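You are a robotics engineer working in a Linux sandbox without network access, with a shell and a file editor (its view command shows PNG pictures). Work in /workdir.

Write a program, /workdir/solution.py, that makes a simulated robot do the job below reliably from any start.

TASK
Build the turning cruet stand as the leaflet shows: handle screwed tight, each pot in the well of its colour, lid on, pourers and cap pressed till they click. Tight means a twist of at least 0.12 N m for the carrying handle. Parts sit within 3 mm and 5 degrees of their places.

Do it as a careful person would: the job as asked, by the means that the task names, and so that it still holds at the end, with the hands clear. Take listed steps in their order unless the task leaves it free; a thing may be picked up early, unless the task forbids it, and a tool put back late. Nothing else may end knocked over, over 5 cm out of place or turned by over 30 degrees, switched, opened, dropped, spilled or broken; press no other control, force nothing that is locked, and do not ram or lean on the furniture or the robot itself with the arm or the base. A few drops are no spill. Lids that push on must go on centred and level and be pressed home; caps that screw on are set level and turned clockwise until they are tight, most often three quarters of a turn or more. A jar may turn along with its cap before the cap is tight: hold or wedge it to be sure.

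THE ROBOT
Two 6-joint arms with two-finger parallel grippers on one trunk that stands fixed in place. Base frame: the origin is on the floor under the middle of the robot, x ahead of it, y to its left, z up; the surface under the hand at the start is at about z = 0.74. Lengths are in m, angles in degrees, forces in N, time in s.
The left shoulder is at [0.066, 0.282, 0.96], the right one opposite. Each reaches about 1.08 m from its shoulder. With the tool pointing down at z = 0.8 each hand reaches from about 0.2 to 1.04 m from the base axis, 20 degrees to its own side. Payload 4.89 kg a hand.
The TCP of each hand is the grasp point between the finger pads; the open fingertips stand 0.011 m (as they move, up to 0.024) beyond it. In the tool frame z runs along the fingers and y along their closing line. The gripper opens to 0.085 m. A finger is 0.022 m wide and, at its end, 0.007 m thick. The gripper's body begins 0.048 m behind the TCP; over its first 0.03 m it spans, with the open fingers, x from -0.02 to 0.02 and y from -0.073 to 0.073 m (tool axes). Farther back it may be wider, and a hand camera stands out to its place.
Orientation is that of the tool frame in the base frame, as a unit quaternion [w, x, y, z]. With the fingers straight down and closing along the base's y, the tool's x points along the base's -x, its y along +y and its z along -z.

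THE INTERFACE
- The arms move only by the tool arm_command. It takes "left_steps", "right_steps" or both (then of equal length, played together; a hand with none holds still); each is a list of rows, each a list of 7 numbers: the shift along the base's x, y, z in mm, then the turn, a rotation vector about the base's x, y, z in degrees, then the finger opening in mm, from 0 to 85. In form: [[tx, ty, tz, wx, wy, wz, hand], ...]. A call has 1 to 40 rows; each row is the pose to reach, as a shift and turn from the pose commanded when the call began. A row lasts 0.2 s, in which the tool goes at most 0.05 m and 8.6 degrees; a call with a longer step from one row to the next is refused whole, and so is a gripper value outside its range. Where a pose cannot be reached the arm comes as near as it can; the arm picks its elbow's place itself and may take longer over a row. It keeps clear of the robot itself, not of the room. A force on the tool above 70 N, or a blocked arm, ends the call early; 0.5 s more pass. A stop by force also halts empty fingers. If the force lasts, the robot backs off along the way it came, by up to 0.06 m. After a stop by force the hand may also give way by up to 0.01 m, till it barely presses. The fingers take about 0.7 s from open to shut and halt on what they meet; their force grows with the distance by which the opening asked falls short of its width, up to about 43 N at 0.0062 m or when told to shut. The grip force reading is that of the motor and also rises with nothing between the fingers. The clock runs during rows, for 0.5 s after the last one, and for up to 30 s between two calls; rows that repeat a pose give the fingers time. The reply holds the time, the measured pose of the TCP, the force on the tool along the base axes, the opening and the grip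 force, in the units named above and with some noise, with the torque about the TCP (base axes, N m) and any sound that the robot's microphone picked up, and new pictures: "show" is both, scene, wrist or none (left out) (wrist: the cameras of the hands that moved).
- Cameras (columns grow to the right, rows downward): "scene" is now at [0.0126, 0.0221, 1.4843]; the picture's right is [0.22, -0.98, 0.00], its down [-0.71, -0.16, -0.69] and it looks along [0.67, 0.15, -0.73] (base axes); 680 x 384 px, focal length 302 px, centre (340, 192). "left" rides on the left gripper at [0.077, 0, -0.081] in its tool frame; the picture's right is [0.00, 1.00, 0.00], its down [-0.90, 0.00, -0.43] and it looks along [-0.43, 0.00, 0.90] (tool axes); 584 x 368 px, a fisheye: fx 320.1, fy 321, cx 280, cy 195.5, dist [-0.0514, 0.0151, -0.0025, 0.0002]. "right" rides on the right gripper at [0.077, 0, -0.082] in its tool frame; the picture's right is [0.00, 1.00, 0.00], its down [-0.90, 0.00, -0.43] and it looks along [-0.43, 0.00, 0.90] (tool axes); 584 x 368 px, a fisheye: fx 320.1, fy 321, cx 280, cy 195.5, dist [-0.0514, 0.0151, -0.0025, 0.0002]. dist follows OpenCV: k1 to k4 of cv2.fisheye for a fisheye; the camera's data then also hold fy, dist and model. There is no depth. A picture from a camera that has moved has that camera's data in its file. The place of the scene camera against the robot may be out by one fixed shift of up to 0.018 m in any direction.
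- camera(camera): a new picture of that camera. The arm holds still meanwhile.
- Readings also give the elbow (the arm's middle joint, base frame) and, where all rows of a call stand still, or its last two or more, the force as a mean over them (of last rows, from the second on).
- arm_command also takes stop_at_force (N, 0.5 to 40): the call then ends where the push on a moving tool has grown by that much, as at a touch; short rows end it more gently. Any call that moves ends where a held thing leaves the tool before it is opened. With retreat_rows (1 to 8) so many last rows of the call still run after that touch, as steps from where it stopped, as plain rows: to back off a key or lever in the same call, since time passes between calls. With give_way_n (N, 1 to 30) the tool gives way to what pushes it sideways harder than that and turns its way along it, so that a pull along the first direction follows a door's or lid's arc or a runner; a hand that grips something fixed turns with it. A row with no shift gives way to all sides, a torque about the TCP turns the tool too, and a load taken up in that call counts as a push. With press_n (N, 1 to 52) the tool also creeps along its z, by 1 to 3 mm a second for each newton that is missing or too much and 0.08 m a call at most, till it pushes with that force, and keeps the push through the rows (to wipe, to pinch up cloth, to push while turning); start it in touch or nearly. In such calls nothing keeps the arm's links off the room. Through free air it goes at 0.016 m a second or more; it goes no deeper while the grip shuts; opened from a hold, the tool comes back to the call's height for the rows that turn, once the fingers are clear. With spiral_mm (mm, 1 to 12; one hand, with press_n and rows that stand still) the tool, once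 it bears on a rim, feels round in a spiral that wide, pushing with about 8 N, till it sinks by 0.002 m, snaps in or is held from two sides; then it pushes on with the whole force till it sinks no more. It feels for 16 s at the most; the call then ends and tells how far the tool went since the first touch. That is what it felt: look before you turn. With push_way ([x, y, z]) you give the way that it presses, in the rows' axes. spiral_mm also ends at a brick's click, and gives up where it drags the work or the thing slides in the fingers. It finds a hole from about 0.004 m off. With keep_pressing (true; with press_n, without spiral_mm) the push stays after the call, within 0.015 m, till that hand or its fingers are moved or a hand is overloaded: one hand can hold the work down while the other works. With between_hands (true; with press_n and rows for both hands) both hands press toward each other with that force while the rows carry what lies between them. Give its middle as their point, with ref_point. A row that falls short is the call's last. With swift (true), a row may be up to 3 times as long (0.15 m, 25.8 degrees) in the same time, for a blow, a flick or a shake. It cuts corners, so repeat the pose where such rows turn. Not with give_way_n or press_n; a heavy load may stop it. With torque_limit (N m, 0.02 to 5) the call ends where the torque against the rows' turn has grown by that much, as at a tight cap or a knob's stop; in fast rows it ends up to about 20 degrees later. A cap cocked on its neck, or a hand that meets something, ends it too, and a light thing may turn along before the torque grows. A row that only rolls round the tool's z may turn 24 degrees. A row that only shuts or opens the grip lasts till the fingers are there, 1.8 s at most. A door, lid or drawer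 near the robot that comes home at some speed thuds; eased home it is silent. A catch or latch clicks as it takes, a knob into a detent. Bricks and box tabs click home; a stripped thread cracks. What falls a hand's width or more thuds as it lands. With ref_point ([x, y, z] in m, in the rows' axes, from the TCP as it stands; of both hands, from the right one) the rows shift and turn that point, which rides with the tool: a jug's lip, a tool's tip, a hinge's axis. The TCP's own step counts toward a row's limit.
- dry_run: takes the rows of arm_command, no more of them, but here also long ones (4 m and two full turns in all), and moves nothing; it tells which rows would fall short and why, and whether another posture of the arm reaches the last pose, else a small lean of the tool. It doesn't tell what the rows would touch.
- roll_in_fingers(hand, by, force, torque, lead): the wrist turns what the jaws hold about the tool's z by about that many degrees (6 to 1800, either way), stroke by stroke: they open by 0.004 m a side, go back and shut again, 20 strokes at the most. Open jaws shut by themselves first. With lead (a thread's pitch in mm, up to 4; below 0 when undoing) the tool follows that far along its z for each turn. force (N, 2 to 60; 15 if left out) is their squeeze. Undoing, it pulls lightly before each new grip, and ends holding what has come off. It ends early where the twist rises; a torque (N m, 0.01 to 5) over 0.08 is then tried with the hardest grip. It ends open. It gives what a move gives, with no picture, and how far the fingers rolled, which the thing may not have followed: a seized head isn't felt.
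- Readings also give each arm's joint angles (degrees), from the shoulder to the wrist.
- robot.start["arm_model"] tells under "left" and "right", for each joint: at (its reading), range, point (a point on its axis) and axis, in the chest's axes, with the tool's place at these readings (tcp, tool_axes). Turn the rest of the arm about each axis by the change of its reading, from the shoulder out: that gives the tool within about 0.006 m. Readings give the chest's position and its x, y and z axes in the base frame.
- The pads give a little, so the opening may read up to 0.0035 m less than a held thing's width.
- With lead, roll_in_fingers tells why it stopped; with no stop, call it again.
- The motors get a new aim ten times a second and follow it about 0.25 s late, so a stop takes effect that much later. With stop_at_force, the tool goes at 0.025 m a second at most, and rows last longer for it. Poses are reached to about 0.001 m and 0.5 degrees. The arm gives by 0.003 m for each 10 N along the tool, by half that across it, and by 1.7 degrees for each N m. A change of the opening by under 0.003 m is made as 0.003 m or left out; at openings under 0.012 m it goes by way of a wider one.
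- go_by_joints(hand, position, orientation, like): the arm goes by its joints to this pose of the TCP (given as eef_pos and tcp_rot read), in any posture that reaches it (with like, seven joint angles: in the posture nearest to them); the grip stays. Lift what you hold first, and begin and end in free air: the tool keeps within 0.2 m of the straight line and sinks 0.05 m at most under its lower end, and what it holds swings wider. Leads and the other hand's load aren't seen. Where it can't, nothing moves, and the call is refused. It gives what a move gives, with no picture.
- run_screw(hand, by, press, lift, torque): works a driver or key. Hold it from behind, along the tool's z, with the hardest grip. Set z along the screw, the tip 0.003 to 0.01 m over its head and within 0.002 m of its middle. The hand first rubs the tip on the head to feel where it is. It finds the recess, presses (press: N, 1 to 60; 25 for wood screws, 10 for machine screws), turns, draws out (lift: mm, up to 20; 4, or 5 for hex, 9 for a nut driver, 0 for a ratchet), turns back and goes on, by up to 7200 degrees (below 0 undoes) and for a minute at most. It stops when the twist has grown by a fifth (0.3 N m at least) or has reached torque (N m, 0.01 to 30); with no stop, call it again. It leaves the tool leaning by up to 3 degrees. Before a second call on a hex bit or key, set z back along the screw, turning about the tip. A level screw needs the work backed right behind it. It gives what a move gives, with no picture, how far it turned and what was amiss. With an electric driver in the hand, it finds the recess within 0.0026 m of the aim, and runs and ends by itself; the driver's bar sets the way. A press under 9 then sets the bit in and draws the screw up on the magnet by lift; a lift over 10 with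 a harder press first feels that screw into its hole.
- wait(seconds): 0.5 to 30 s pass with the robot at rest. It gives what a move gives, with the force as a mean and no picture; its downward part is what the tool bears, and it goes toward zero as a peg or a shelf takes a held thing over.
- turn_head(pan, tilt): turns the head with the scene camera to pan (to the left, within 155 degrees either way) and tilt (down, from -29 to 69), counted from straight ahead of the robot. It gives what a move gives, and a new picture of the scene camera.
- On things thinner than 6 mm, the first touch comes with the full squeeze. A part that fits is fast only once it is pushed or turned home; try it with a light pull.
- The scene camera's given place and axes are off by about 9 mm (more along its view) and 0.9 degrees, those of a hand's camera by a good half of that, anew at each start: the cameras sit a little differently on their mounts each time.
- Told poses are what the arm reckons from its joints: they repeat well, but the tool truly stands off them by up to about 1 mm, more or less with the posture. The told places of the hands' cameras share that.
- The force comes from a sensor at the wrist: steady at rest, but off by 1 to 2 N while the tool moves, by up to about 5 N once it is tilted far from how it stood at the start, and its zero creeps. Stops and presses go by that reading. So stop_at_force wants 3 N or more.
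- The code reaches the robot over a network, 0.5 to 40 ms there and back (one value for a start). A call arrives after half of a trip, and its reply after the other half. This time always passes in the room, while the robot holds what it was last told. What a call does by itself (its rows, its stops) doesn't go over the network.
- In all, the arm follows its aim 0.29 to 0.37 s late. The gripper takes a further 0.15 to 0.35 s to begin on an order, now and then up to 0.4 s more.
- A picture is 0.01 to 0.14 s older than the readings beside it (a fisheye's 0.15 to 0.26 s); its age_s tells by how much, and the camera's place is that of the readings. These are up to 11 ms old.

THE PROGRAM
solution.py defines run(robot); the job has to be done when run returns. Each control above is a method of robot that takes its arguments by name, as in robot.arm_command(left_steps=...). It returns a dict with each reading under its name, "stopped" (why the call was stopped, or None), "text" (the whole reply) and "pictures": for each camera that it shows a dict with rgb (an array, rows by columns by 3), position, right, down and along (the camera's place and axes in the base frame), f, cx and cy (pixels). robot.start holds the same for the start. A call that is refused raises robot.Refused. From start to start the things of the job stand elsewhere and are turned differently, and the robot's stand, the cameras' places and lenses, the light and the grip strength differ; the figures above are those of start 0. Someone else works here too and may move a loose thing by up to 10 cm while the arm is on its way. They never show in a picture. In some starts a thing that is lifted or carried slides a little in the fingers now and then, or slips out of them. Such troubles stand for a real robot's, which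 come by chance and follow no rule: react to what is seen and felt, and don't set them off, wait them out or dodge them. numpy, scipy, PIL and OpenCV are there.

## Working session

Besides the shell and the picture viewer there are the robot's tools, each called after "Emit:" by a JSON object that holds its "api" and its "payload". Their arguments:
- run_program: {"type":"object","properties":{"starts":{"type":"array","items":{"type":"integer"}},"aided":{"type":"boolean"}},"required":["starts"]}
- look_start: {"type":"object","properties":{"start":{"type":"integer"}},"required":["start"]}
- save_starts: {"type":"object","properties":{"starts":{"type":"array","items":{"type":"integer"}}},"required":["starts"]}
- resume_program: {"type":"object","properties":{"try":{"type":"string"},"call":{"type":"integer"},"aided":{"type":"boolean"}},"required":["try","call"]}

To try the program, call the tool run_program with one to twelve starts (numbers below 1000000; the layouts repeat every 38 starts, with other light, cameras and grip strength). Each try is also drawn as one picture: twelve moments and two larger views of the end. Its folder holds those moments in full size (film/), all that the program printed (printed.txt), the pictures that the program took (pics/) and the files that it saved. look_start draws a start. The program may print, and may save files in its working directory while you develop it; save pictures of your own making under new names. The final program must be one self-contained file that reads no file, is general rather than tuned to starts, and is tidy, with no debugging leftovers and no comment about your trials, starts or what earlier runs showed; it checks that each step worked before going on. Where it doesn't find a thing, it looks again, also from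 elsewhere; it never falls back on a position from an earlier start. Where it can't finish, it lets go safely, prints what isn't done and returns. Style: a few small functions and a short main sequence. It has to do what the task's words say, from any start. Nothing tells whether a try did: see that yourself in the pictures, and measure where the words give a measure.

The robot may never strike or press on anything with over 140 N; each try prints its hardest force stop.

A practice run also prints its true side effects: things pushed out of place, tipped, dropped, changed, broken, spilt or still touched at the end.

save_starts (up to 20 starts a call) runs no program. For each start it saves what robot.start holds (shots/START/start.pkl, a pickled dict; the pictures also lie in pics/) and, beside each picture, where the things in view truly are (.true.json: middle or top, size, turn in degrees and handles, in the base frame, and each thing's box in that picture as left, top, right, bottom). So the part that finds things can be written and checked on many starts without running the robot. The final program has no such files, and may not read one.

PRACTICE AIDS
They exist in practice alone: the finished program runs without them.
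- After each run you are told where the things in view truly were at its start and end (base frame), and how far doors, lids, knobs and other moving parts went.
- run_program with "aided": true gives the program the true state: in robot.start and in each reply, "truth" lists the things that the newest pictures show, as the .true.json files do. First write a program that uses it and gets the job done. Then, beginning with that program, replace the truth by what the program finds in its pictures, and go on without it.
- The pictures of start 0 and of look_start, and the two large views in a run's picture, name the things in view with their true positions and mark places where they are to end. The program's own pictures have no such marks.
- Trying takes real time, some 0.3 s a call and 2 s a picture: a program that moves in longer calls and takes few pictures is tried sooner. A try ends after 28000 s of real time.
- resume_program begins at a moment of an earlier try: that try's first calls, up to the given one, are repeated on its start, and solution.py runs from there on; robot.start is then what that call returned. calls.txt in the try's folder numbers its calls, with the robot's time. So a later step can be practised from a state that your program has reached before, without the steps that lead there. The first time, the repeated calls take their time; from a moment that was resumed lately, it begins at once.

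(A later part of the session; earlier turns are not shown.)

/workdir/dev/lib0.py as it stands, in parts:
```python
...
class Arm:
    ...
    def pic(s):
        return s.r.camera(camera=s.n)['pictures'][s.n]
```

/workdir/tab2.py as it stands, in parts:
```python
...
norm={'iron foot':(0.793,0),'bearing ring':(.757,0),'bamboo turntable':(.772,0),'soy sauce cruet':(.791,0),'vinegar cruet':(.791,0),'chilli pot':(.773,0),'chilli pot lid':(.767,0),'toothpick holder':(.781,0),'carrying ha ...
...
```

Emit:
{"api": "run_program", "payload": {"starts": [0], "aided": true}}

```text
start 0: the program ran to its end; ended at 39 s after 39 calls; force stops 0; side effects: none; picture: runs/004_start0/film.png
truly, at the start (base frame, m): iron foot middle [0.729, 0.167, 0.793], turned 88.0 degrees; bearing ring middle [0.585, 0.251, 0.757], turned 156.0 degrees; bamboo turntable middle [0.662, 0.481, 0.772], turned -180.0 degrees; soy sauce cruet middle [0.795, -0.115, 0.791], turned 27.0 degrees; vinegar cruet middle [0.863, -0.018, 0.762], turned 88.0 degrees; chilli pot middle [0.709, -0.131, 0.773], turned 21.0 degrees; chilli pot lid middle [0.664, 0.015, 0.767], turned 171.0 degrees; toothpick holder middle [0.63, -0.128, 0.781], turned -3.0 degrees; carrying handle middle [0.484, 0.417, 0.765], turned -10.0 degrees; steel pourer middle [0.584, 0.173, 0.764], turned -35.0 degrees; steel pourer middle [0.564, -0.056, 0.764], turned 6.0 degrees; toothpick cap middle [0.566, 0.111, 0.761], turned -17.0 degrees; yellow t-shirt middle [0.616, -0.262, 0.752], its own corners (two of the hem, then the upper outer ends) [[0.491, -0.191, 0.742], [0.504, -0.188, 0.752], [0.592, -0.272, 0.756], [0.597, -0.288, 0.745]], the middle of its top edge [0.518, -0.333, 0.749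], 25% lying open; blue board middle [0.628, 0.205, 0.753], turned -90.0 degrees; cruet stand leaflet middle [0.918, 0.54, 0.873], turned -90.0 degrees
truly, at the end (base frame, m): iron foot middle [0.729, 0.167, 0.793], turned 88.0 degrees; bearing ring middle [0.585, 0.251, 0.757], turned 156.0 degrees; bamboo turntable middle [0.662, 0.481, 0.772], turned -180.0 degrees; soy sauce cruet middle [0.795, -0.115, 0.791], turned 27.0 degrees; vinegar cruet middle [0.863, -0.018, 0.762], turned 88.0 degrees; chilli pot middle [0.709, -0.131, 0.773], turned 21.0 degrees; chilli pot lid middle [0.664, 0.015, 0.767], turned 171.0 degrees; toothpick holder middle [0.63, -0.128, 0.781], turned -3.0 degrees; carrying handle middle [0.484, 0.417, 0.765], turned -10.0 degrees; steel pourer middle [0.584, 0.173, 0.764], turned -35.0 degrees; steel pourer middle [0.564, -0.056, 0.764], turned 6.0 degrees; toothpick cap middle [0.566, 0.111, 0.761], turned -17.0 degrees; blue board middle [0.628, 0.205, 0.753], turned -90.0 degrees; cruet stand leaflet middle [0.918, 0.54, 0.873], turned -90.0 degrees; yellow t-shirt middle [0.616, -0.262, 0.752], its own corners (two of the hem, then the upper outer ends) [[0.491, -0.191, 0.742], [0.504, -0.188, 0.752], [0.592, -0.272, 0.756], [0.597, -0.288, 0.745]], the middle of its top edge [0.518, -0.333, 0.749], 25% lying open
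: [0.0, 0.0, 0.9599]
chest axes: [[1.0, 0.0, 0.0], [0.0, 1.0, 0.0], [0.0, 0.0, 1.0]]
head pan, tilt: [12.6, 46.7]
[{'name': 'iron foot', 'centre': [0.729, 0.167, 0.793], 'size': [0.15, 0.15, 0.081], 'yaw': 88.0, 'tilt': 0, 'foot_top_z': [0.752, 0.833]}, {'name': 'bearing ring', 'centre': [0.585, 0.251, 0.757], 'size': [0.052, 0.052, 0.01], 'yaw': 156.0, 'tilt': 0, 'foot_top_z': [0.752, 0.762]}, {'name': 'bamboo turntable', 'centre': [0.662, 0.481, 0.772], 'size': [0.172, 0.172, 0.04], 'yaw': -180.0, 'tilt': 0, 'foot_top_z': [0.752, 0.791]}, {'name': 'soy sauce cruet', 'centre': [0.795, -0.115, 0.791], 'size': [0.044, 0.044, 0.078], 'yaw': 27.0, 'tilt': 0, 'foot_top_z': [0.752, 0.83]}, {'name': 'vinegar cruet', 'centre': [0.863, -0.018, 0.762], 'size': [0.044, 0.044, 0.078], 'yaw': 88.0, 'tilt': 90, 'foot_top_z': [0.735, 0.789]}, {'name': 'chilli pot', 'centre': [0.709, -0.131, 0.773], 'size': [0.048, 0.048, 0.042], 'yaw': 21.0, 'tilt': 0, 'foot_top_z': [0.752, 0.794]}, {'name': 'chilli pot lid', 'centre': [0.664, 0.015, 0.767], 'size': [0.048, 0.048, 0.03], 'yaw': 171.0, 'tilt': 0, 'foot_top_z': [0.752, 0.782]}, {'name': 'toothpick holder', 'centre': [0.63, -0.128, 0.781], 'size': [0.032, 0.032, 0.059], 'yaw': -3.0, 'tilt': 0, 'foot_top_z': [0.752, 0.811]}, {'name': 'carrying handle', 'centre': [0.484, 0.417, 0.765], 'size': [0.03, 0.03, 0.084], 'yaw': -10.0, 'tilt': 84, 'foot_top_z': [0.746, 0.784]}, {'name': 'steel pourer', 'centre': [0.584, 0.173, 0.764], 'size': [0.025, 0.025, 0.036], 'yaw': -35.0, 'tilt': 90, 'foot_top_z': [0.752, 0.777]}, {'name': 'steel pourer', 'centre': [0.564, -0.056, 0.764], 'size': [0.025, 0.025, 0.036], 'yaw': 6.0, 'tilt': 90, 'foot_top_z': [0.752, 0.777]}, {'name': 'toothpick cap', 'centre': [0.566, 0.111, 0.761], 'size': [0.034, 0.034, 0.019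], 'yaw': -17.0, 'tilt': 0, 'foot_top_z': [0.752, 0.771]}, {'name': 'yellow t-shirt', 'centre': [0.616, -0.262, 0.752], 'corners': [[0.491, -0.191, 0.742], [0.495, -0.353, 0.751], [0.715, -0.335, 0.758], [0.711, -0.19, 0.77]], 'top_z': 0.779, 'own_corners': [[0.491, -0.191, 0.742], [0.504, -0.188, 0.752], [0.592, -0.272, 0.756], [0.597, -0.288, 0.745]], 'lies_open': 0.25, 'neck': [0.518, -0.333, 0.749]}, {'name': 'blue board', 'centre': [0.628, 0.205, 0.753], 'size': [0.74, 0.34, 0.026], 'yaw': -90.0, 'tilt': 0, 'foot_top_z': [0.74, 0.766]}, {'name': 'cruet stand leaflet', 'centre': [0.918, 0.54, 0.873], 'size': [0.42, 0.193, 0.265], 'yaw': -90.0, 'tilt': 0, 'foot_top_z': [0.74, 1.005]}]
```

```bash
cd /workdir; ls runs/004_start0 runs/004_start0/pics; head -40 runs/004_start0/printed.txt | cut -c1-300; head -20 runs/004_start0/calls.txt | cut -c1-200
cat > dev/mont.py <<'E'
import sys,cv2,numpy as np
# usage: mont.py out cols scale rot files...
out,cols,sc,rot=sys.argv[1],int(sys.argv[2]),float(sys.argv[3]),int(sys.argv[4])
ims=[]
for f in sys.argv[5:]:
    i=cv2.imread(f)
    if rot: i=cv2.rotate(i,cv2.ROTATE_180)
    i=cv2.resize(i,None,fx=sc,fy=sc,interpolation=cv2.INTER_CUBIC if sc>1 else cv2.INTER_AREA)
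    cv2.putText(i,f.split('/')[-1][:-4],(4,14),0,0.45,(0,255,255),1)
    ims.append(i)
h=max(i.shape[0] for i in ims);w=max(i.shape[1] for i in ims)
M=np.zeros((h*((len(ims)+cols-1)//cols),w*cols,3),np.uint8)
for k,i in enumerate(ims): M[k//cols*h:k//cols*h+i.shape[0],k%cols*w:k%cols*w+i.shape[1]]=i
cv2.imwrite(out,M)
E
```

```text
runs/004_start0:
calls.txt
film
film.png
pics
printed.txt
solution.py

runs/004_start0/pics:
000_left.json
000_left.png
000_right.json
000_right.png
000_scene.json
000_scene.png
003_left.json
003_left.png
006_left.json
006_left.png
008_left.json
008_left.png
010_left.json
010_left.png
013_left.json
013_left.png
015_left.json
015_left.png
017_left.json
017_left.png
021_left.json
021_left.png
023_left.json
023_left.png
026_left.json
026_left.png
028_left.json
028_left.png
030_left.json
030_left.png
032_left.json
032_left.png
036_right.json
036_right.png
039_right.json
039_right.png
041_right.json
041_right.png
043_right.json
043_right.png
045_right.json
045_right.png
time_s: 1.6
left_eef_pos: [0.6525, 0.3117, 1.0861]
left_tcp_rot: [0.261, 0.001, 0.965, -0.001]
left_force: [0.4, 0.0, -0.6]
left_ft_torque: [0.04, 0.04, -0.01]
left_finger_gap: 0.0852
left_finger_force: 0.1
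left_joint angles: [-3.2, 1.5, 0.0, 109.4, 141.1, 88.3, -2.8]
left_elbow: [0.072, 0.4139, 1.3849]
right_eef_pos: [0.5866, -0.227, 1.027]
right_tcp_rot: [0.0, -0.001, 1.0, 0.0]
right_force: [0.0, -0.2, 0.1]
right_ft_torque: [0.02, 0.0, 0.01]
right_finger_gap: 0.0852
right_finger_force: 0.0
right_joint angles: [6.3, 9.3, 0.0, 97.1, 106.3, 90.0, 6.2]
right_elbow: [0.127, -0.4059, 1.3792]
left joints allow a turn about the tool's z of: [170.0, -170.0]
chest position: [0.0, 0.0, 0.9599]
chest axes: [[1.0, 0.0, 0.0], [0.0, 1.0, 0.0], [0.0, 0.0, 1.0]]
head pan, tilt: [12.6, 46.7]
[{'name': 'iron foot', 'centre': [0.729, 0.167, 0.793], 'size': [0.15, 0.15, 0.081], 'yaw': 88.0, 'tilt': 0, 'foot_top_z': [0.752, 0.833]}, {'name': 'bearing ring', 'centre': [0.585, 0.251, 0.757], 'size': [0.052, 0.052, 0.01], 'yaw': 156.0, 'tilt': 0, 'foot_top_z': [0.752, 0.762]}, {'name': 'bamboo
1 1.6 s arm_command
2 3.7 s arm_command
3 3.7 s camera
4 6.0 s arm_command
5 6.0 s camera
6 8.3 s arm_command
7 8.3 s camera
8 9.7 s arm_command
9 9.7 s camera
10 11.2 s arm_command
11 11.2 s camera
12 12.6 s arm_command
13 12.6 s camera
14 14.1 s arm_command
15 14.1 s camera
16 16.3 s arm_command
17 17.6 s arm_command
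18 17.6 s camera
19 19.3 s arm_command
20 19.3 s camera
```

```bash
cd /workdir; P=runs/004_start0/pics; python3 dev/mont.py /tmp/a.png 1 2 1 $P/003_left.png; python3 dev/mont.py /tmp/b.png 2 1.4 1 $P/015_left.png $P/006_left.png $P/017_left.png $P/008_left.png;
```

```text
(no output)
```

View /tmp/a.png

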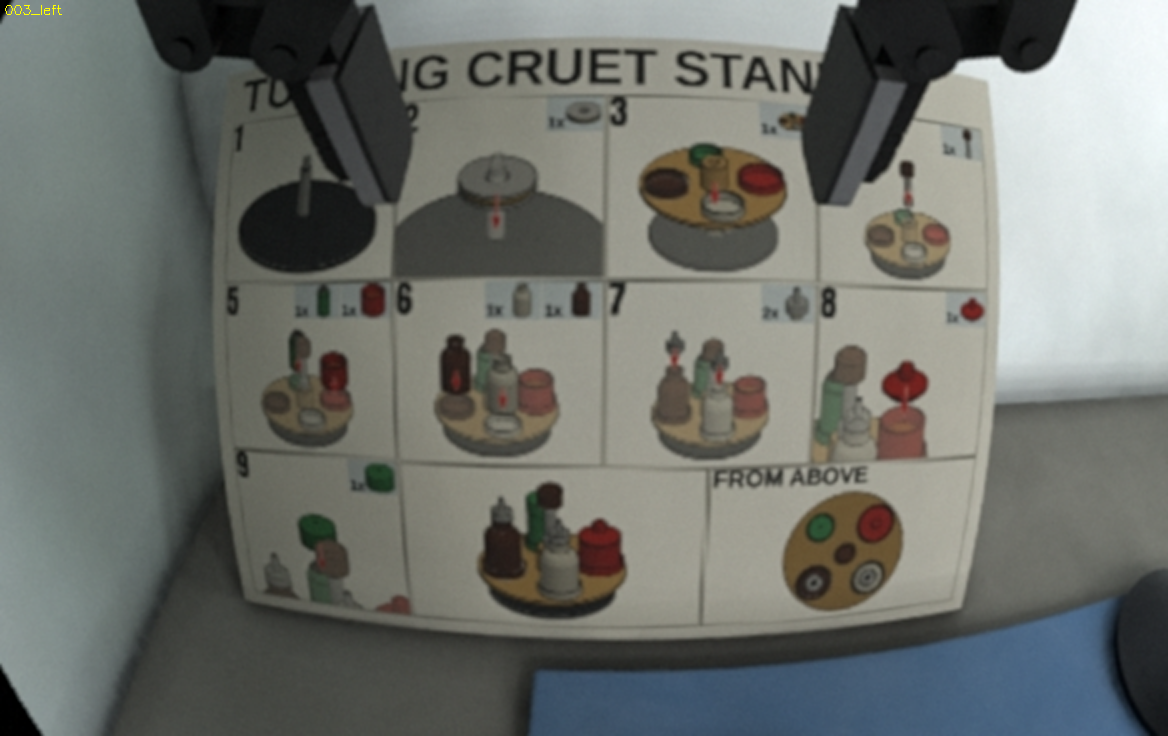

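View /tmp/b.png

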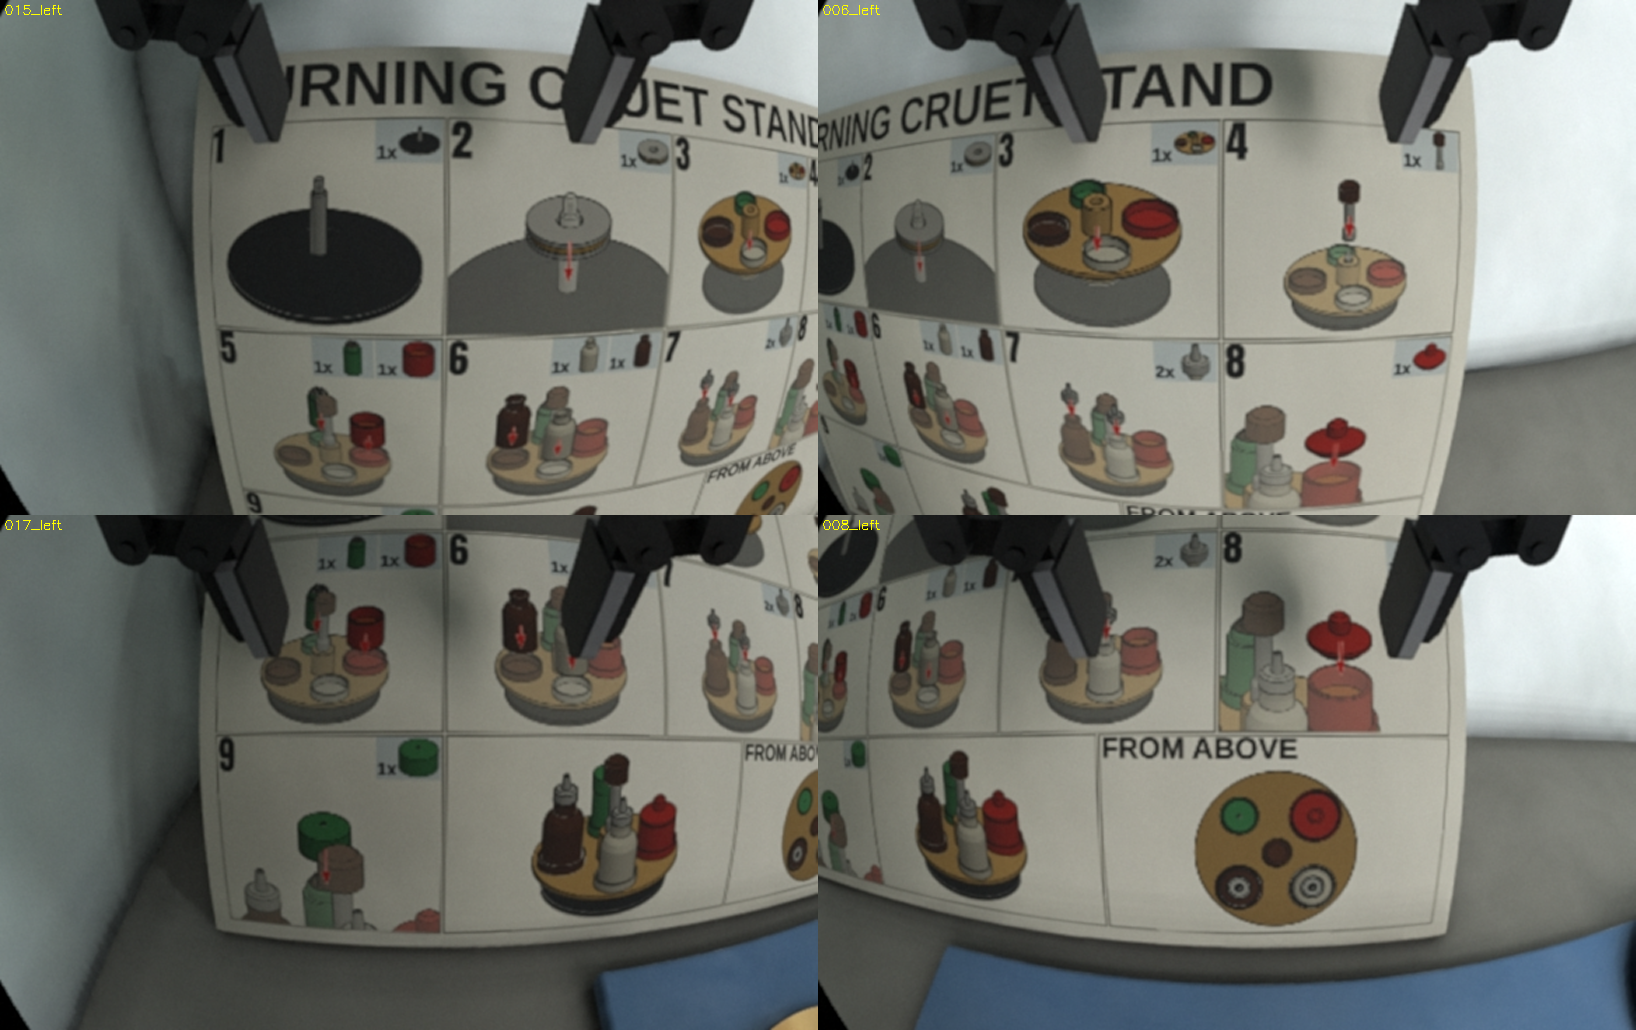

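```bash
cd /workdir; P=runs/004_start0/pics; python3 dev/mont.py /tmp/a.png 2 1.3 1 $P/021_left.png $P/023_left.png $P/026_left.png $P/028_left.png $P/030_left.png $P/032_left.png; python3 dev/mont.py /tmp/b.png 2 1.3 1 $P/036_right.png $P/039_right.png $P/043_right.png $P/045_right.png;
```

```text
(no output)
```

View /tmp/a.png

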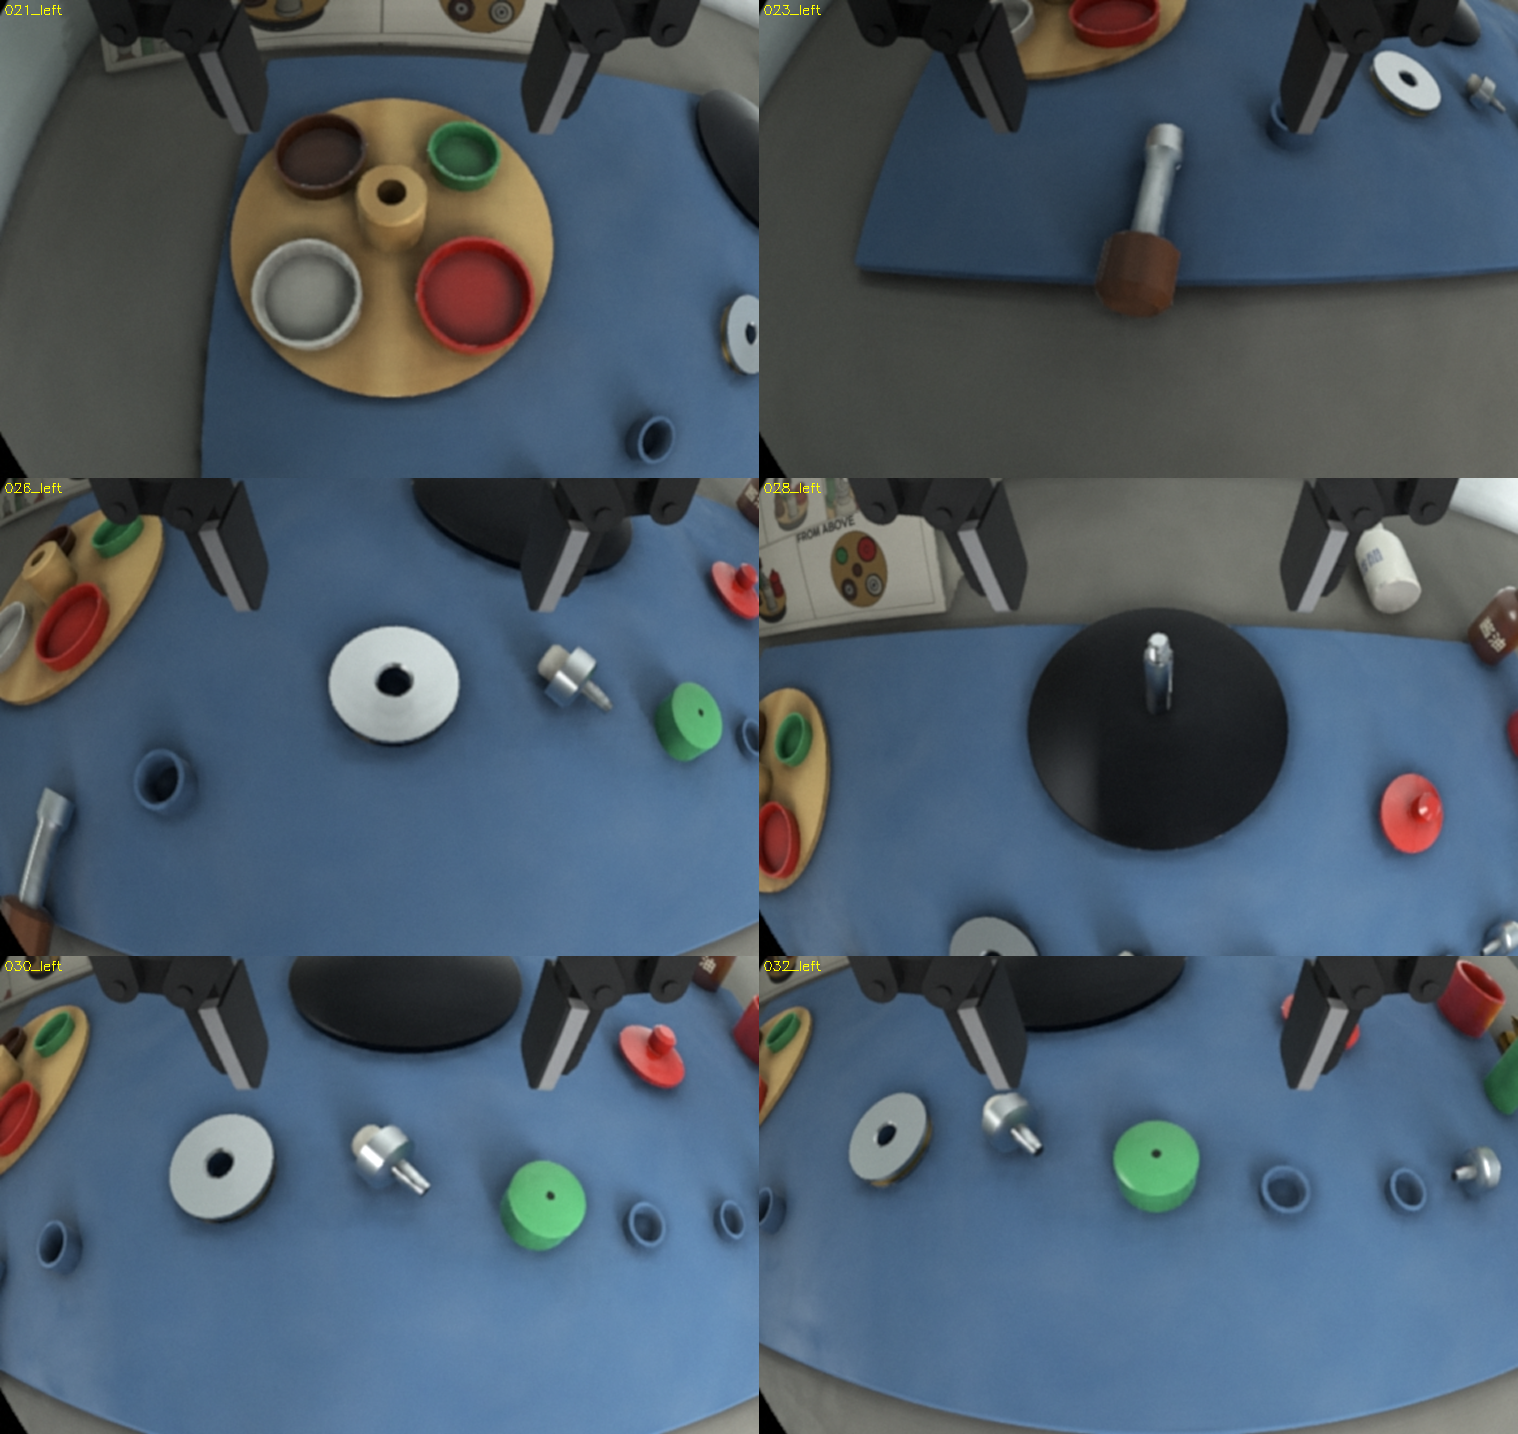

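View /tmp/b.png

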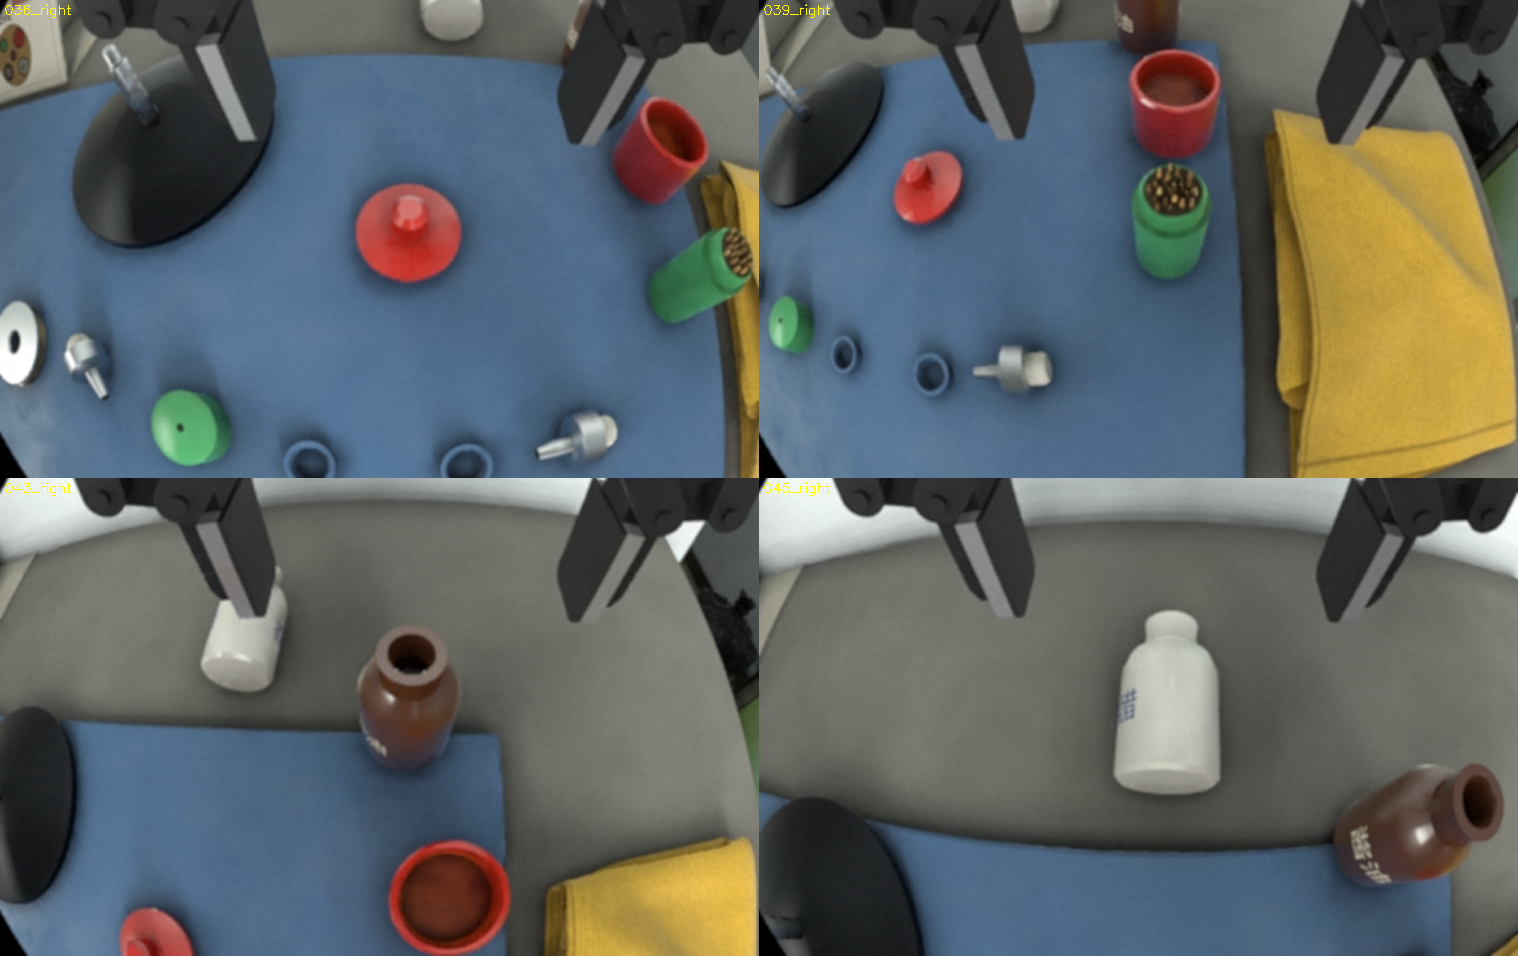

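```bash
cd /workdir; python3 - <<'E'
import pickle,cv2,numpy as np
ims=[]
for s in range(2,38,2):
    d=pickle.load(open(f'shots/{s}/start.pkl','rb'))
    p=d['pictures']['right' if s%4==0 else 'left']
    i=cv2.rotate(p['rgb'][:,:,::-1].copy(),cv2.ROTATE_180); i=cv2.resize(i,(400,252),interpolation=cv2.INTER_AREA)
    cv2.putText(i,str(s),(4,14),0,0.5,(0,255,255),1); ims.append(i)
ims+= [np.zeros_like(ims[0])]*2
cv2.imwrite('/tmp/a.png',np.vstack([np.hstack(ims[k:k+4]) for k in range(0,20,4)]))
for s in range(0,38,5):
    d=pickle.load(open(f'shots/{s}/start.pkl','rb'))
    from scipy.spatial.transform import Rotation as Rot
    for h in('left','right'):
        p=d['pictures'][h]; q=d[h+'_tcp_rot'];R=Rot.from_quat([*q[1:],q[0]]).as_matrix()
        print(s,h,p['rgb'].shape,p['f'],p['fy'],p['cx'],p['cy'],p['dist'],np.round(R.T@(p['position']-d[h+'_eef_pos']),4),np.round(R.T@p['along'],3),d[h+'_eef_pos'],d['chest position'])
E
```

```text
0 left (368, 584, 3) 320.1 321.0 280.0 195.5 [-0.0514  0.0151 -0.0025  0.0002] [ 0.0765  0.0007 -0.0811] [-0.433 -0.001  0.902] [0.6525, 0.3122, 1.0862] [0.0, 0.0, 0.9599]
0 right (368, 584, 3) 320.1 321.0 280.0 195.5 [-0.0514  0.0151 -0.0025  0.0002] [ 0.0777  0.0003 -0.0815] [-0.432  0.001  0.902] [0.5866, -0.2271, 1.027] [0.0, 0.0, 0.9599]
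5 left (368, 584, 3) 320.1 321.0 280.0 195.5 [-0.0514  0.0151 -0.0025  0.0002] [ 0.0774  0.0004 -0.0812] [-0.432 -0.001  0.902] [0.4954, 0.3301, 1.0138] [-0.0, -0.0002, 0.96]
5 right (368, 584, 3) 320.1 321.0 280.0 195.5 [-0.0514  0.0151 -0.0025  0.0002] [ 0.0772 -0.0013 -0.0814] [-0.432 -0.002  0.902] [0.6507, -0.2225, 1.0151] [-0.0, -0.0002, 0.96]
10 left (368, 584, 3) 320.1 321.0 280.0 195.5 [-0.0514  0.0151 -0.0025  0.0002] [ 0.0769 -0.0012 -0.0812] [-0.43  -0.001  0.903] [0.5401, 0.1491, 1.0733] [0.0, -0.0001, 0.9599]
10 right (368, 584, 3) 320.1 321.0 280.0 195.5 [-0.0514  0.0151 -0.0025  0.0002] [ 0.0756  0.0004 -0.0812] [-0.431 -0.001  0.902] [0.5654, -0.3851, 1.004] [0.0, -0.0001, 0.9599]
15 left (368, 584, 3) 320.1 321.0 280.0 195.5 [-0.0514  0.0151 -0.0025  0.0002] [ 0.0757 -0.0002 -0.0813] [-0.43  -0.001  0.903] [0.5282, 0.187, 1.0034] [0.0001, 0.0, 0.9601]
15 right (368, 584, 3) 320.1 321.0 280.0 195.5 [-0.0514  0.0151 -0.0025  0.0002] [ 0.0765  0.0012 -0.0811] [-0.429  0.     0.903] [0.6913, -0.3578, 1.0706] [0.0001, 0.0, 0.9601]
20 left (368, 584, 3) 320.1 321.0 280.0 195.5 [-0.0514  0.0151 -0.0025  0.0002] [ 0.0777 -0.0005 -0.0814] [-0.43   0.     0.903] [0.5702, 0.2235, 1.0647] [-0.0003, -0.0001, 0.96]
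20 right (368, 584, 3) 320.1 321.0 280.0 195.5 [-0.0514  0.0151 -0.0025  0.0002] [ 0.0761 -0.0009 -0.0813] [-0.43  -0.     0.903] [0.6209, -0.2858, 1.05] [-0.0003, -0.0001, 0.96]
25 left (368, 584, 3) 320.1 321.0 280.0 195.5 [-0.0514  0.0151 -0.0025  0.0002] [ 0.0776  0.0002 -0.0812] [-0.433  0.001  0.902] [0.5937, 0.3542, 1.099] [-0.0, -0.0001, 0.9601]
25 right (368, 584, 3) 320.1 321.0 280.0 195.5 [-0.0514  0.0151 -0.0025  0.0002] [ 0.0773 -0.0008 -0.0813] [-0.433 -0.001  0.902] [0.6108, -0.1715, 1.0251] [-0.0, -0.0001, 0.9601]
30 left (368, 584, 3) 320.1 321.0 280.0 195.5 [-0.0514  0.0151 -0.0025  0.0002] [ 0.076  -0.0001 -0.0811] [-0.43  -0.001  0.903] [0.5677, 0.4145, 1.07] [-0.0, 0.0001, 0.9599]
30 right (368, 584, 3) 320.1 321.0 280.0 195.5 [-0.0514  0.0151 -0.0025  0.0002] [ 0.0767  0.0021 -0.0813] [-0.43  -0.     0.903] [0.5477, -0.1161, 0.9932] [-0.0, 0.0001, 0.9599]
35 left (368, 584, 3) 320.1 321.0 280.0 195.5 [-0.0514  0.0151 -0.0025  0.0002] [ 0.0777  0.0007 -0.0811] [-0.431 -0.     0.902] [0.5218, 0.2046, 1.0944] [-0.0001, -0.0001, 0.96]
35 right (368, 584, 3) 320.1 321.0 280.0 195.5 [-0.0514  0.0151 -0.0025  0.0002] [ 0.0777 -0.0013 -0.0811] [-0.43   0.001  0.903] [0.5845, -0.2658, 1.0644] [-0.0001, -0.0001, 0.96]
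```

View /tmp/a.png

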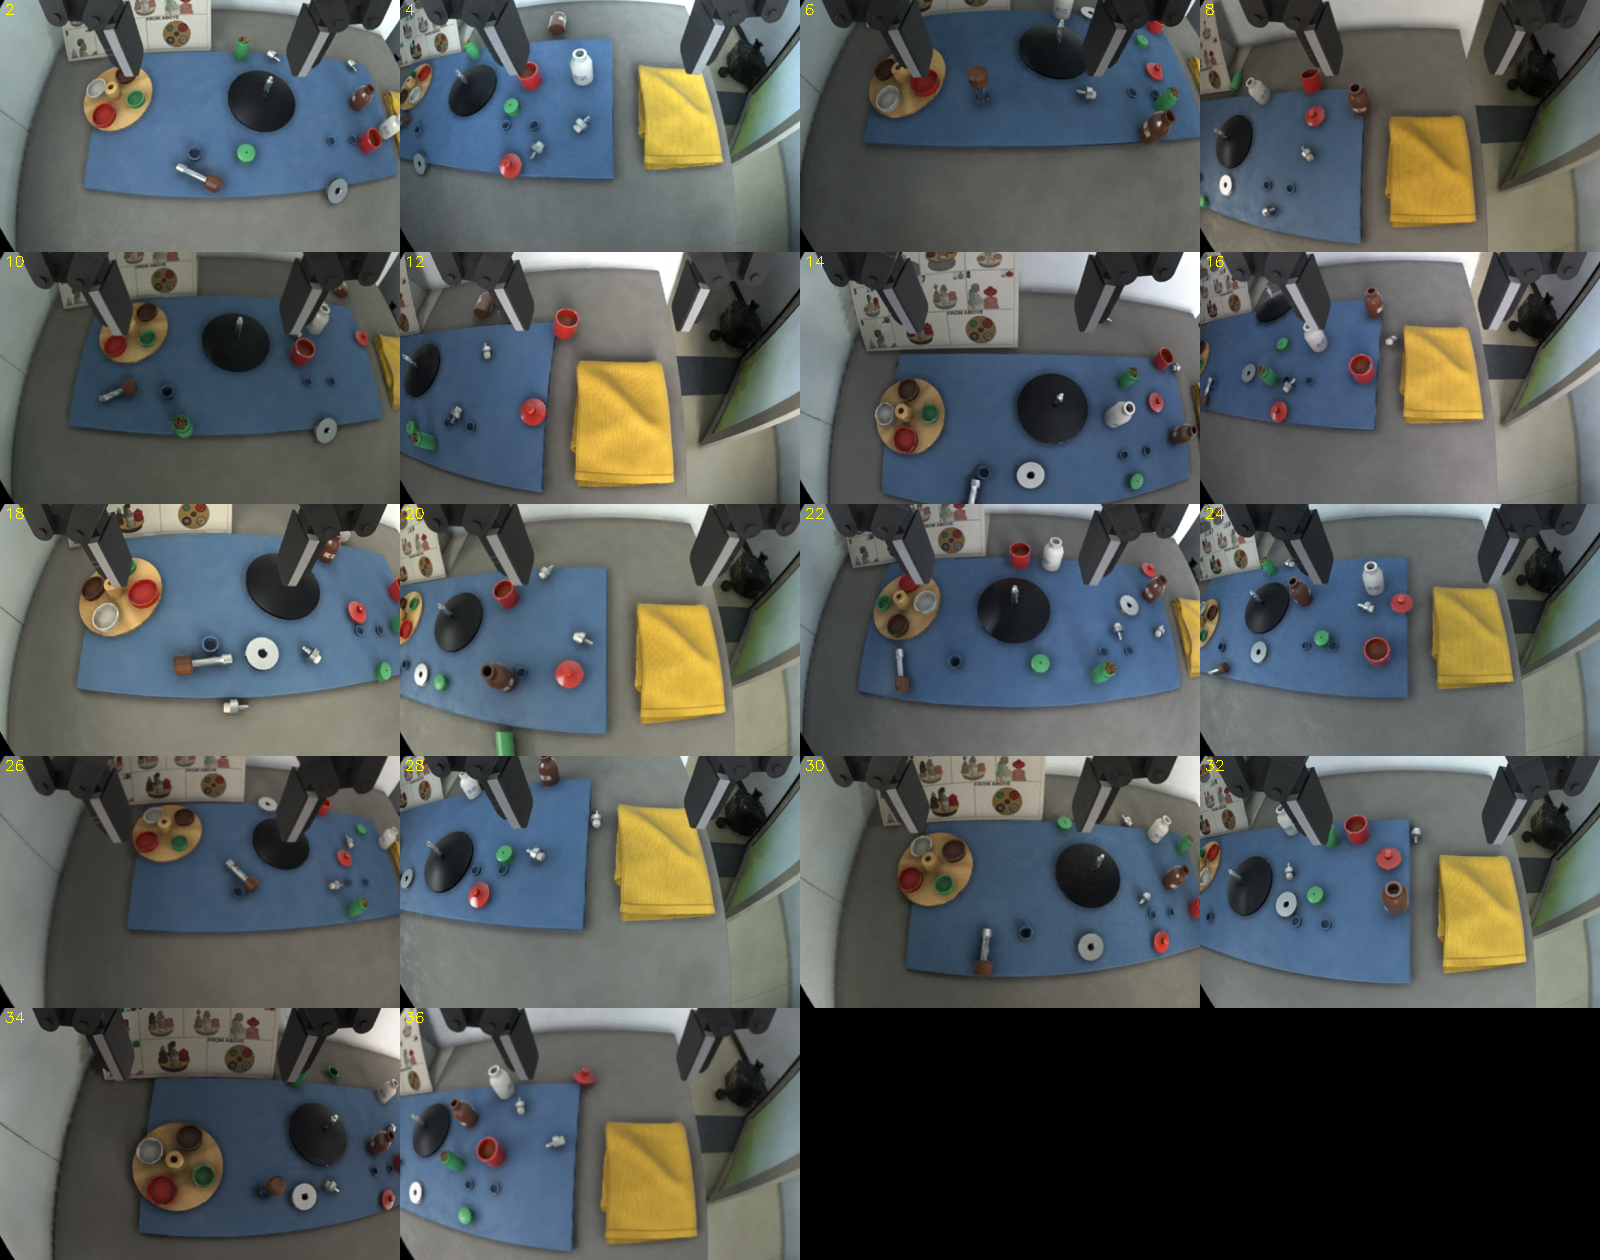

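```bash
cd /workdir
cat > dev/kin.py <<'E'
import numpy as np, cv2, pickle
from scipy.spatial.transform import Rotation as Rot
DOWN = np.array([[-1.,0,0],[0,1,0],[0,0,-1]])
def Rz(d): return Rot.from_euler('z',d,degrees=True).as_matrix()
def Ry(d): return Rot.from_euler('y',d,degrees=True).as_matrix()
def Rx(d): return Rot.from_euler('x',d,degrees=True).as_matrix()
def q2R(q): return Rot.from_quat([q[1],q[2],q[3],q[0]]).as_matrix()
CAM_P=np.array([0.077,0,-0.0815]); CAM_A=np.array([-0.431,0,0.902])
def ik(s,p,R):
    W=np.array(p)-0.242*R[:,2]-[0.06,0.42*s,0.96]
    rho=np.hypot(W[0],W[1]); yaw=np.degrees(np.arctan2(W[1],W[0])+s*np.arcsin(0.127/rho))
    b,g,r=Rot.from_matrix(Rz(-yaw)@R@DOWN).as_euler('YXZ',degrees=True)
    d=np.sqrt(rho**2-0.127**2)-0.1*np.cos(np.radians(b)); h=W[2]+0.1*np.sin(np.radians(b))
    L=np.hypot(d,h); c=(L*L-0.425**2-0.392**2)/(2*0.425*0.392)
    if c>1: return None
    q3=np.arccos(c); q1=np.arctan2(d,h)-np.arctan2(0.392*np.sin(q3),0.425+0.392*c)
    q1,q3=np.degrees([q1,q3])
    return np.array([-s*yaw,q1,0,q3,q1+q3-b,90+s*g,s*r])
E
python3 - <<'E'
import sys; sys.path.insert(0,'dev')
from kin import *
import json
print(ik(1,[0.6525, 0.3117, 1.0861],q2R([0.261, 0.001, 0.965, -0.001])), '[-3.2, 1.5, 0.0, 109.4, 141.1, 88.3, -2.8]')
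print(ik(-1,[0.5866, -0.227, 1.027],DOWN),'[6.3, 9.3, 0.0, 97.1, 106.3, 90.0, 6.2]')
for s in range(38):
    T={t['name']:t for c in ('scene','left','right') for t in json.load(open(f'shots/{s}/pics/000_{c}.true.json'))['things']}
    f=np.array(T['iron foot']['centre']); b=np.array(T['blue board']['centre'])
    o=[]
    for side in (1,-1):
        u=f[:2]-[0.06,0.42*side]; u/=np.linalg.norm(u)
        for rr,z in((0,0.93),(0.055,0.90)):
            q=ik(side,[*(f[:2]+rr*u),z],DOWN); o.append(-1 if q is None else int(q[3]))
    print(s,f[:2],np.round(f-b,3)[:2],o,end=' | ' if s%2==0 else '\n')
E
```

```text
[ -2.36123831   1.77508156   0.         109.15834967 141.17609452
  88.66955791  -2.12045874] [-3.2, 1.5, 0.0, 109.4, 141.1, 88.3, -2.8]
[  7.04038424   9.49221235   0.          96.8320877  106.32430005
  90.           7.04038424] [6.3, 9.3, 0.0, 97.1, 106.3, 90.0, 6.2]
0 [0.729 0.167] [ 0.101 -0.038] [76, 66, 15, -1] | 1 [0.621 0.235] [-0.064  0.001] [100, 92, 33, -1]
2 [0.774 0.119] [ 0.03  -0.001] [62, 49, 10, -1] | 3 [0.726 0.284] [0.051 0.048] [84, 74, -1, -1]
4 [0.721 0.165] [ 0.026 -0.023] [78, 67, 21, -1] | 5 [0.717 0.149] [ 0.03  -0.001] [77, 67, 30, -1]
6 [0.775 0.038] [0.03 0.  ] [52, 35, 39, 6] | 7 [0.749 0.125] [0.017 0.019] [69, 57, 24, -1]
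8 [0.65  0.089] [0.03 0.  ] [84, 75, 61, 47] | 9 [0.74  0.138] [0.045 0.05 ] [72, 60, 24, -1]
10 [0.725 0.088] [0.03 0.  ] [70, 58, 44, 20] | 11 [0.774 0.104] [0.03 0.  ] [61, 47, 19, -1]
12 [0.746 0.09 ] [0.051 0.002] [66, 53, 36, -1] | 13 [0.783 0.022] [ 0.088 -0.016] [48, 28, 40, 9]
14 [0.674 0.157] [0.043 0.003] [86, 77, 41, 15] | 15 [0.788 0.022] [ 0.093 -0.016] [46, 25, 38, -1]
16 [0.882 0.068] [ 0.187 -0.02 ] [10, -1, -1, -1] | 17 [0.655 0.069] [ 0.01  -0.019] [82, 72, 64, 50]
18 [0.725 0.188] [0.03 0.  ] [79, 68, -1, -1] | 19 [0.667 0.152] [ 0.022 -0.036] [87, 78, 45, 22]
20 [0.729 0.063] [ 0.034 -0.025] [67, 54, 48, 28] | 21 [0.792 0.18 ] [0.047 0.042] [64, 50, -1, -1]
22 [0.819 0.259] [0.026 0.031] [62, 48, -1, -1] | 23 [0.773 0.219] [0.03 0.  ] [71, 59, -1, -1]
24 [0.675 0.138] [0.03 0.  ] [84, 75, 46, 25] | 25 [0.725 0.138] [0.03 0.  ] [75, 64, 30, -1]
26 [0.728 0.248] [0.04  0.021] [82, 72, -1, -1] | 27 [0.725 0.188] [0.03 0.  ] [79, 68, -1, -1]
28 [0.699 0.133] [-0.046 -0.055] [80, 69, 40, 13] | 29 [0.775 0.138] [0.03 0.  ] [64, 51, -1, -1]
30 [0.675 0.238] [0.03 0.  ] [91, 82, -1, -1] | 31 [0.772 0.166] [ 0.044 -0.003] [67, 55, -1, -1]
32 [0.749 0.046] [0.004 0.008] [60, 46, 45, 24] | 33 [ 0.661 -0.006] [ 0.025 -0.03 ] [72, 60, 73, 62]
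34 [0.675 0.088] [0.03 0.  ] [80, 70, 56, 41] | 35 [0.725 0.138] [0.03 0.  ] [75, 64, 30, -1]
36 [0.695 0.263] [0.05  0.025] [89, 80, -1, -1] | 37 [0.828 0.024] [ 0.133 -0.014] [32, -1, 18, -1]
```

```bash
cd /workdir; sed -i 's/0\.127/0.134/g' dev/kin.py; cat > dev/arm0.py <<'E'
LOG=[]
def fkR(s,q):
    return Rz(-s*q[0])@Ry(q[1]+q[3]-q[4])@Rx(s*(q[5]-90))@Rz(s*q[6])@DOWN
class Arm:
    def __init__(s,robot,name):
        s.r=robot; s.n=name; s.s=1 if name=='left' else -1; s.read(robot.start); s.g=85
    def read(s,d):
        s.d=d
        s.p=np.array(d[s.n+'_eef_pos']); s.R=q2R(d[s.n+'_tcp_rot']); s.gap=d[s.n+'_finger_gap']; s.F=np.array(d[s.n+'_force']); s.q=np.array(d[s.n+'_joint angles'])
        s.T=np.array(d[s.n+'_ft_torque']); s.gf=d[s.n+'_finger_force']
    def send(s,poses,**kw):
        rows=[[*((p-s.p)*1000),*Rot.from_matrix(R@s.R.T).as_rotvec(degrees=True),s.g] for p,R in poses]
        d=s.r.arm_command(**{s.n+'_steps':[[float(x) for x in r] for r in rows]},**kw); s.read(d)
        if d['stopped']: print('stopped',d['stopped'])
        return d
    def go(s,p=None,R=None,g=None,v=0.04,hold=2,**kw):
        p=s.p if p is None else np.array(p,float); R=s.R if R is None else R
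        if g is not None: s.g=g
        q1=ik(s.s,p,R); q0=ik(s.s,s.p,s.R)
        assert q1 is not None,(p,R)
        n=1
        while True:
            P=[(s.p+(p-s.p)*t,fkR(s.s,q0+(q1-q0)*t)) for t in np.linspace(0,1,n+1)]
            if np.linalg.norm(p-s.p)/n<=v and max(Rot.from_matrix(a[1]@b[1].T).magnitude() for a,b in zip(P,P[1:]))<np.radians(7.5): break
            n+=1
        P=P[1:]
        while len(P)>20: s.send(P[:18],**kw); P=P[18:]
        d=s.send(P+[P[-1]]*hold,**kw)
        e=s.p-p; a=np.degrees(Rot.from_matrix(s.R@R.T).magnitude())
        if np.linalg.norm(e)>0.0008 or a>0.4: print('off',s.n,np.round(e*1000,1),round(a,2))
        return d
    def grip(s,g):
        s.g=g; d=s.send([(s.p,s.R)]*3); print('grip',g,s.gap,s.gf,s.F); return d
    def look(s,target,dist,R,label=''):
        s.go(np.array(target)-R@(CAM_P+CAM_A*dist),R)
        return s.pic(label)
    def pic(s,label=''):
        d=s.r.camera(camera=s.n); s.read(d); p=d['pictures'][s.n]
        LOG.append(dict(pic=p,hand=s.n,p=s.p,R=s.R,gap=s.gap,label=label,truth=d.get('truth'),all={k:v for k,v in d.items() if k not in('pictures','truth','text')}))
        return p
def dump(): pickle.dump(LOG,open('log.pkl','wb'))
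def truth(d):
    T={}
    for t in d['truth']: T.setdefault(t['name'],t)
    return T
E
cat > dev/m2.py <<'E'
def run(robot):
  try:
    L=Arm(robot,'left'); Q=Arm(robot,'right'); T=truth(robot.start)
    C={n:np.array(t['centre']) for n,t in T.items()}
    Q.go([0.5,-0.5,1.05],DOWN)
    for yaw in (0,-75,-150,75,150):
        R=Rz(yaw)@DOWN
        L.look(C['bearing ring'],0.2,R,'cal')
        L.look([0.62,0.36,0.76],0.3,R,'cal')
    L.go([0.6,0.35,0.95],DOWN)
    for yaw in (0,-90):
        L.look(C['bamboo turntable'],0.19,Rz(yaw)@Ry(20)@DOWN,'tt top')
    L.go([0.6,0.35,0.95],DOWN)
    L.look(C['carrying handle'],0.16,Ry(20)@DOWN,'handle top')
    L.look([0.584,0.173,0.764],0.15,Ry(20)@DOWN,'pourer top')
    L.go([0.6,0.35,0.95],DOWN)
    # low views
    R=Ry(-45)@DOWN
    L.go([0.55,0.48,0.9],R)
    L.look(C['bamboo turntable']+[0,0,0.03],0.22,R,'tt low')
    L.go([0.55,0.2,0.95],R)
    L.look(C['iron foot']+[0,0,0.02],0.18,R,'foot low')
    L.go([0.55,0.45,1.05],DOWN)
    for yaw in (0,-75,-150,75,150):
        R=Rz(yaw)@DOWN
        Q.look([0.62,0.0,0.76],0.2,R,'cal')
        Q.look([0.65,-0.03,0.76],0.3,R,'cal')
    Q.go([0.6,-0.1,0.95],DOWN)
    # hold and show
    Rv=Rz(-50)@Ry(-65)@DOWN
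    spot=np.array([0.66,-0.05,0.97])
    for n,z,w,yaw in (('toothpick cap',0.785,34,0),('chilli pot lid',0.793,14,0),('toothpick holder',0.82,32,0),('chilli pot',0.803,48,0),('soy sauce cruet',0.843,26,0)):
        c=C[n]; R=Rz(yaw)@DOWN
        Q.go([c[0],c[1],0.9],R,g=w+16); Q.go([c[0],c[1],z],R,v=0.02); Q.pic('pre '+n); Q.grip(w-8)
        Q.go([c[0],c[1],0.9],R); Q.pic('held '+n)
        Q.go(spot,Rz(40)@DOWN)
        obj=spot+[0,0,c[2]-z]
        L.look(obj,0.17,Rv,'side '+n)
        L.go(L.p-[0,0,0.06]); L.pic('below '+n)
        L.go(L.p+[-0.05,0.08,0.06])
        Q.go([c[0],c[1],0.9],R); Q.go([c[0],c[1],z+0.0005],R,v=0.02); Q.grip(w+16); Q.go([c[0],c[1],0.9],R)
  finally: dump()
E
cat dev/kin.py dev/arm0.py dev/m2.py > solution.py
```

```text
(no output)
```

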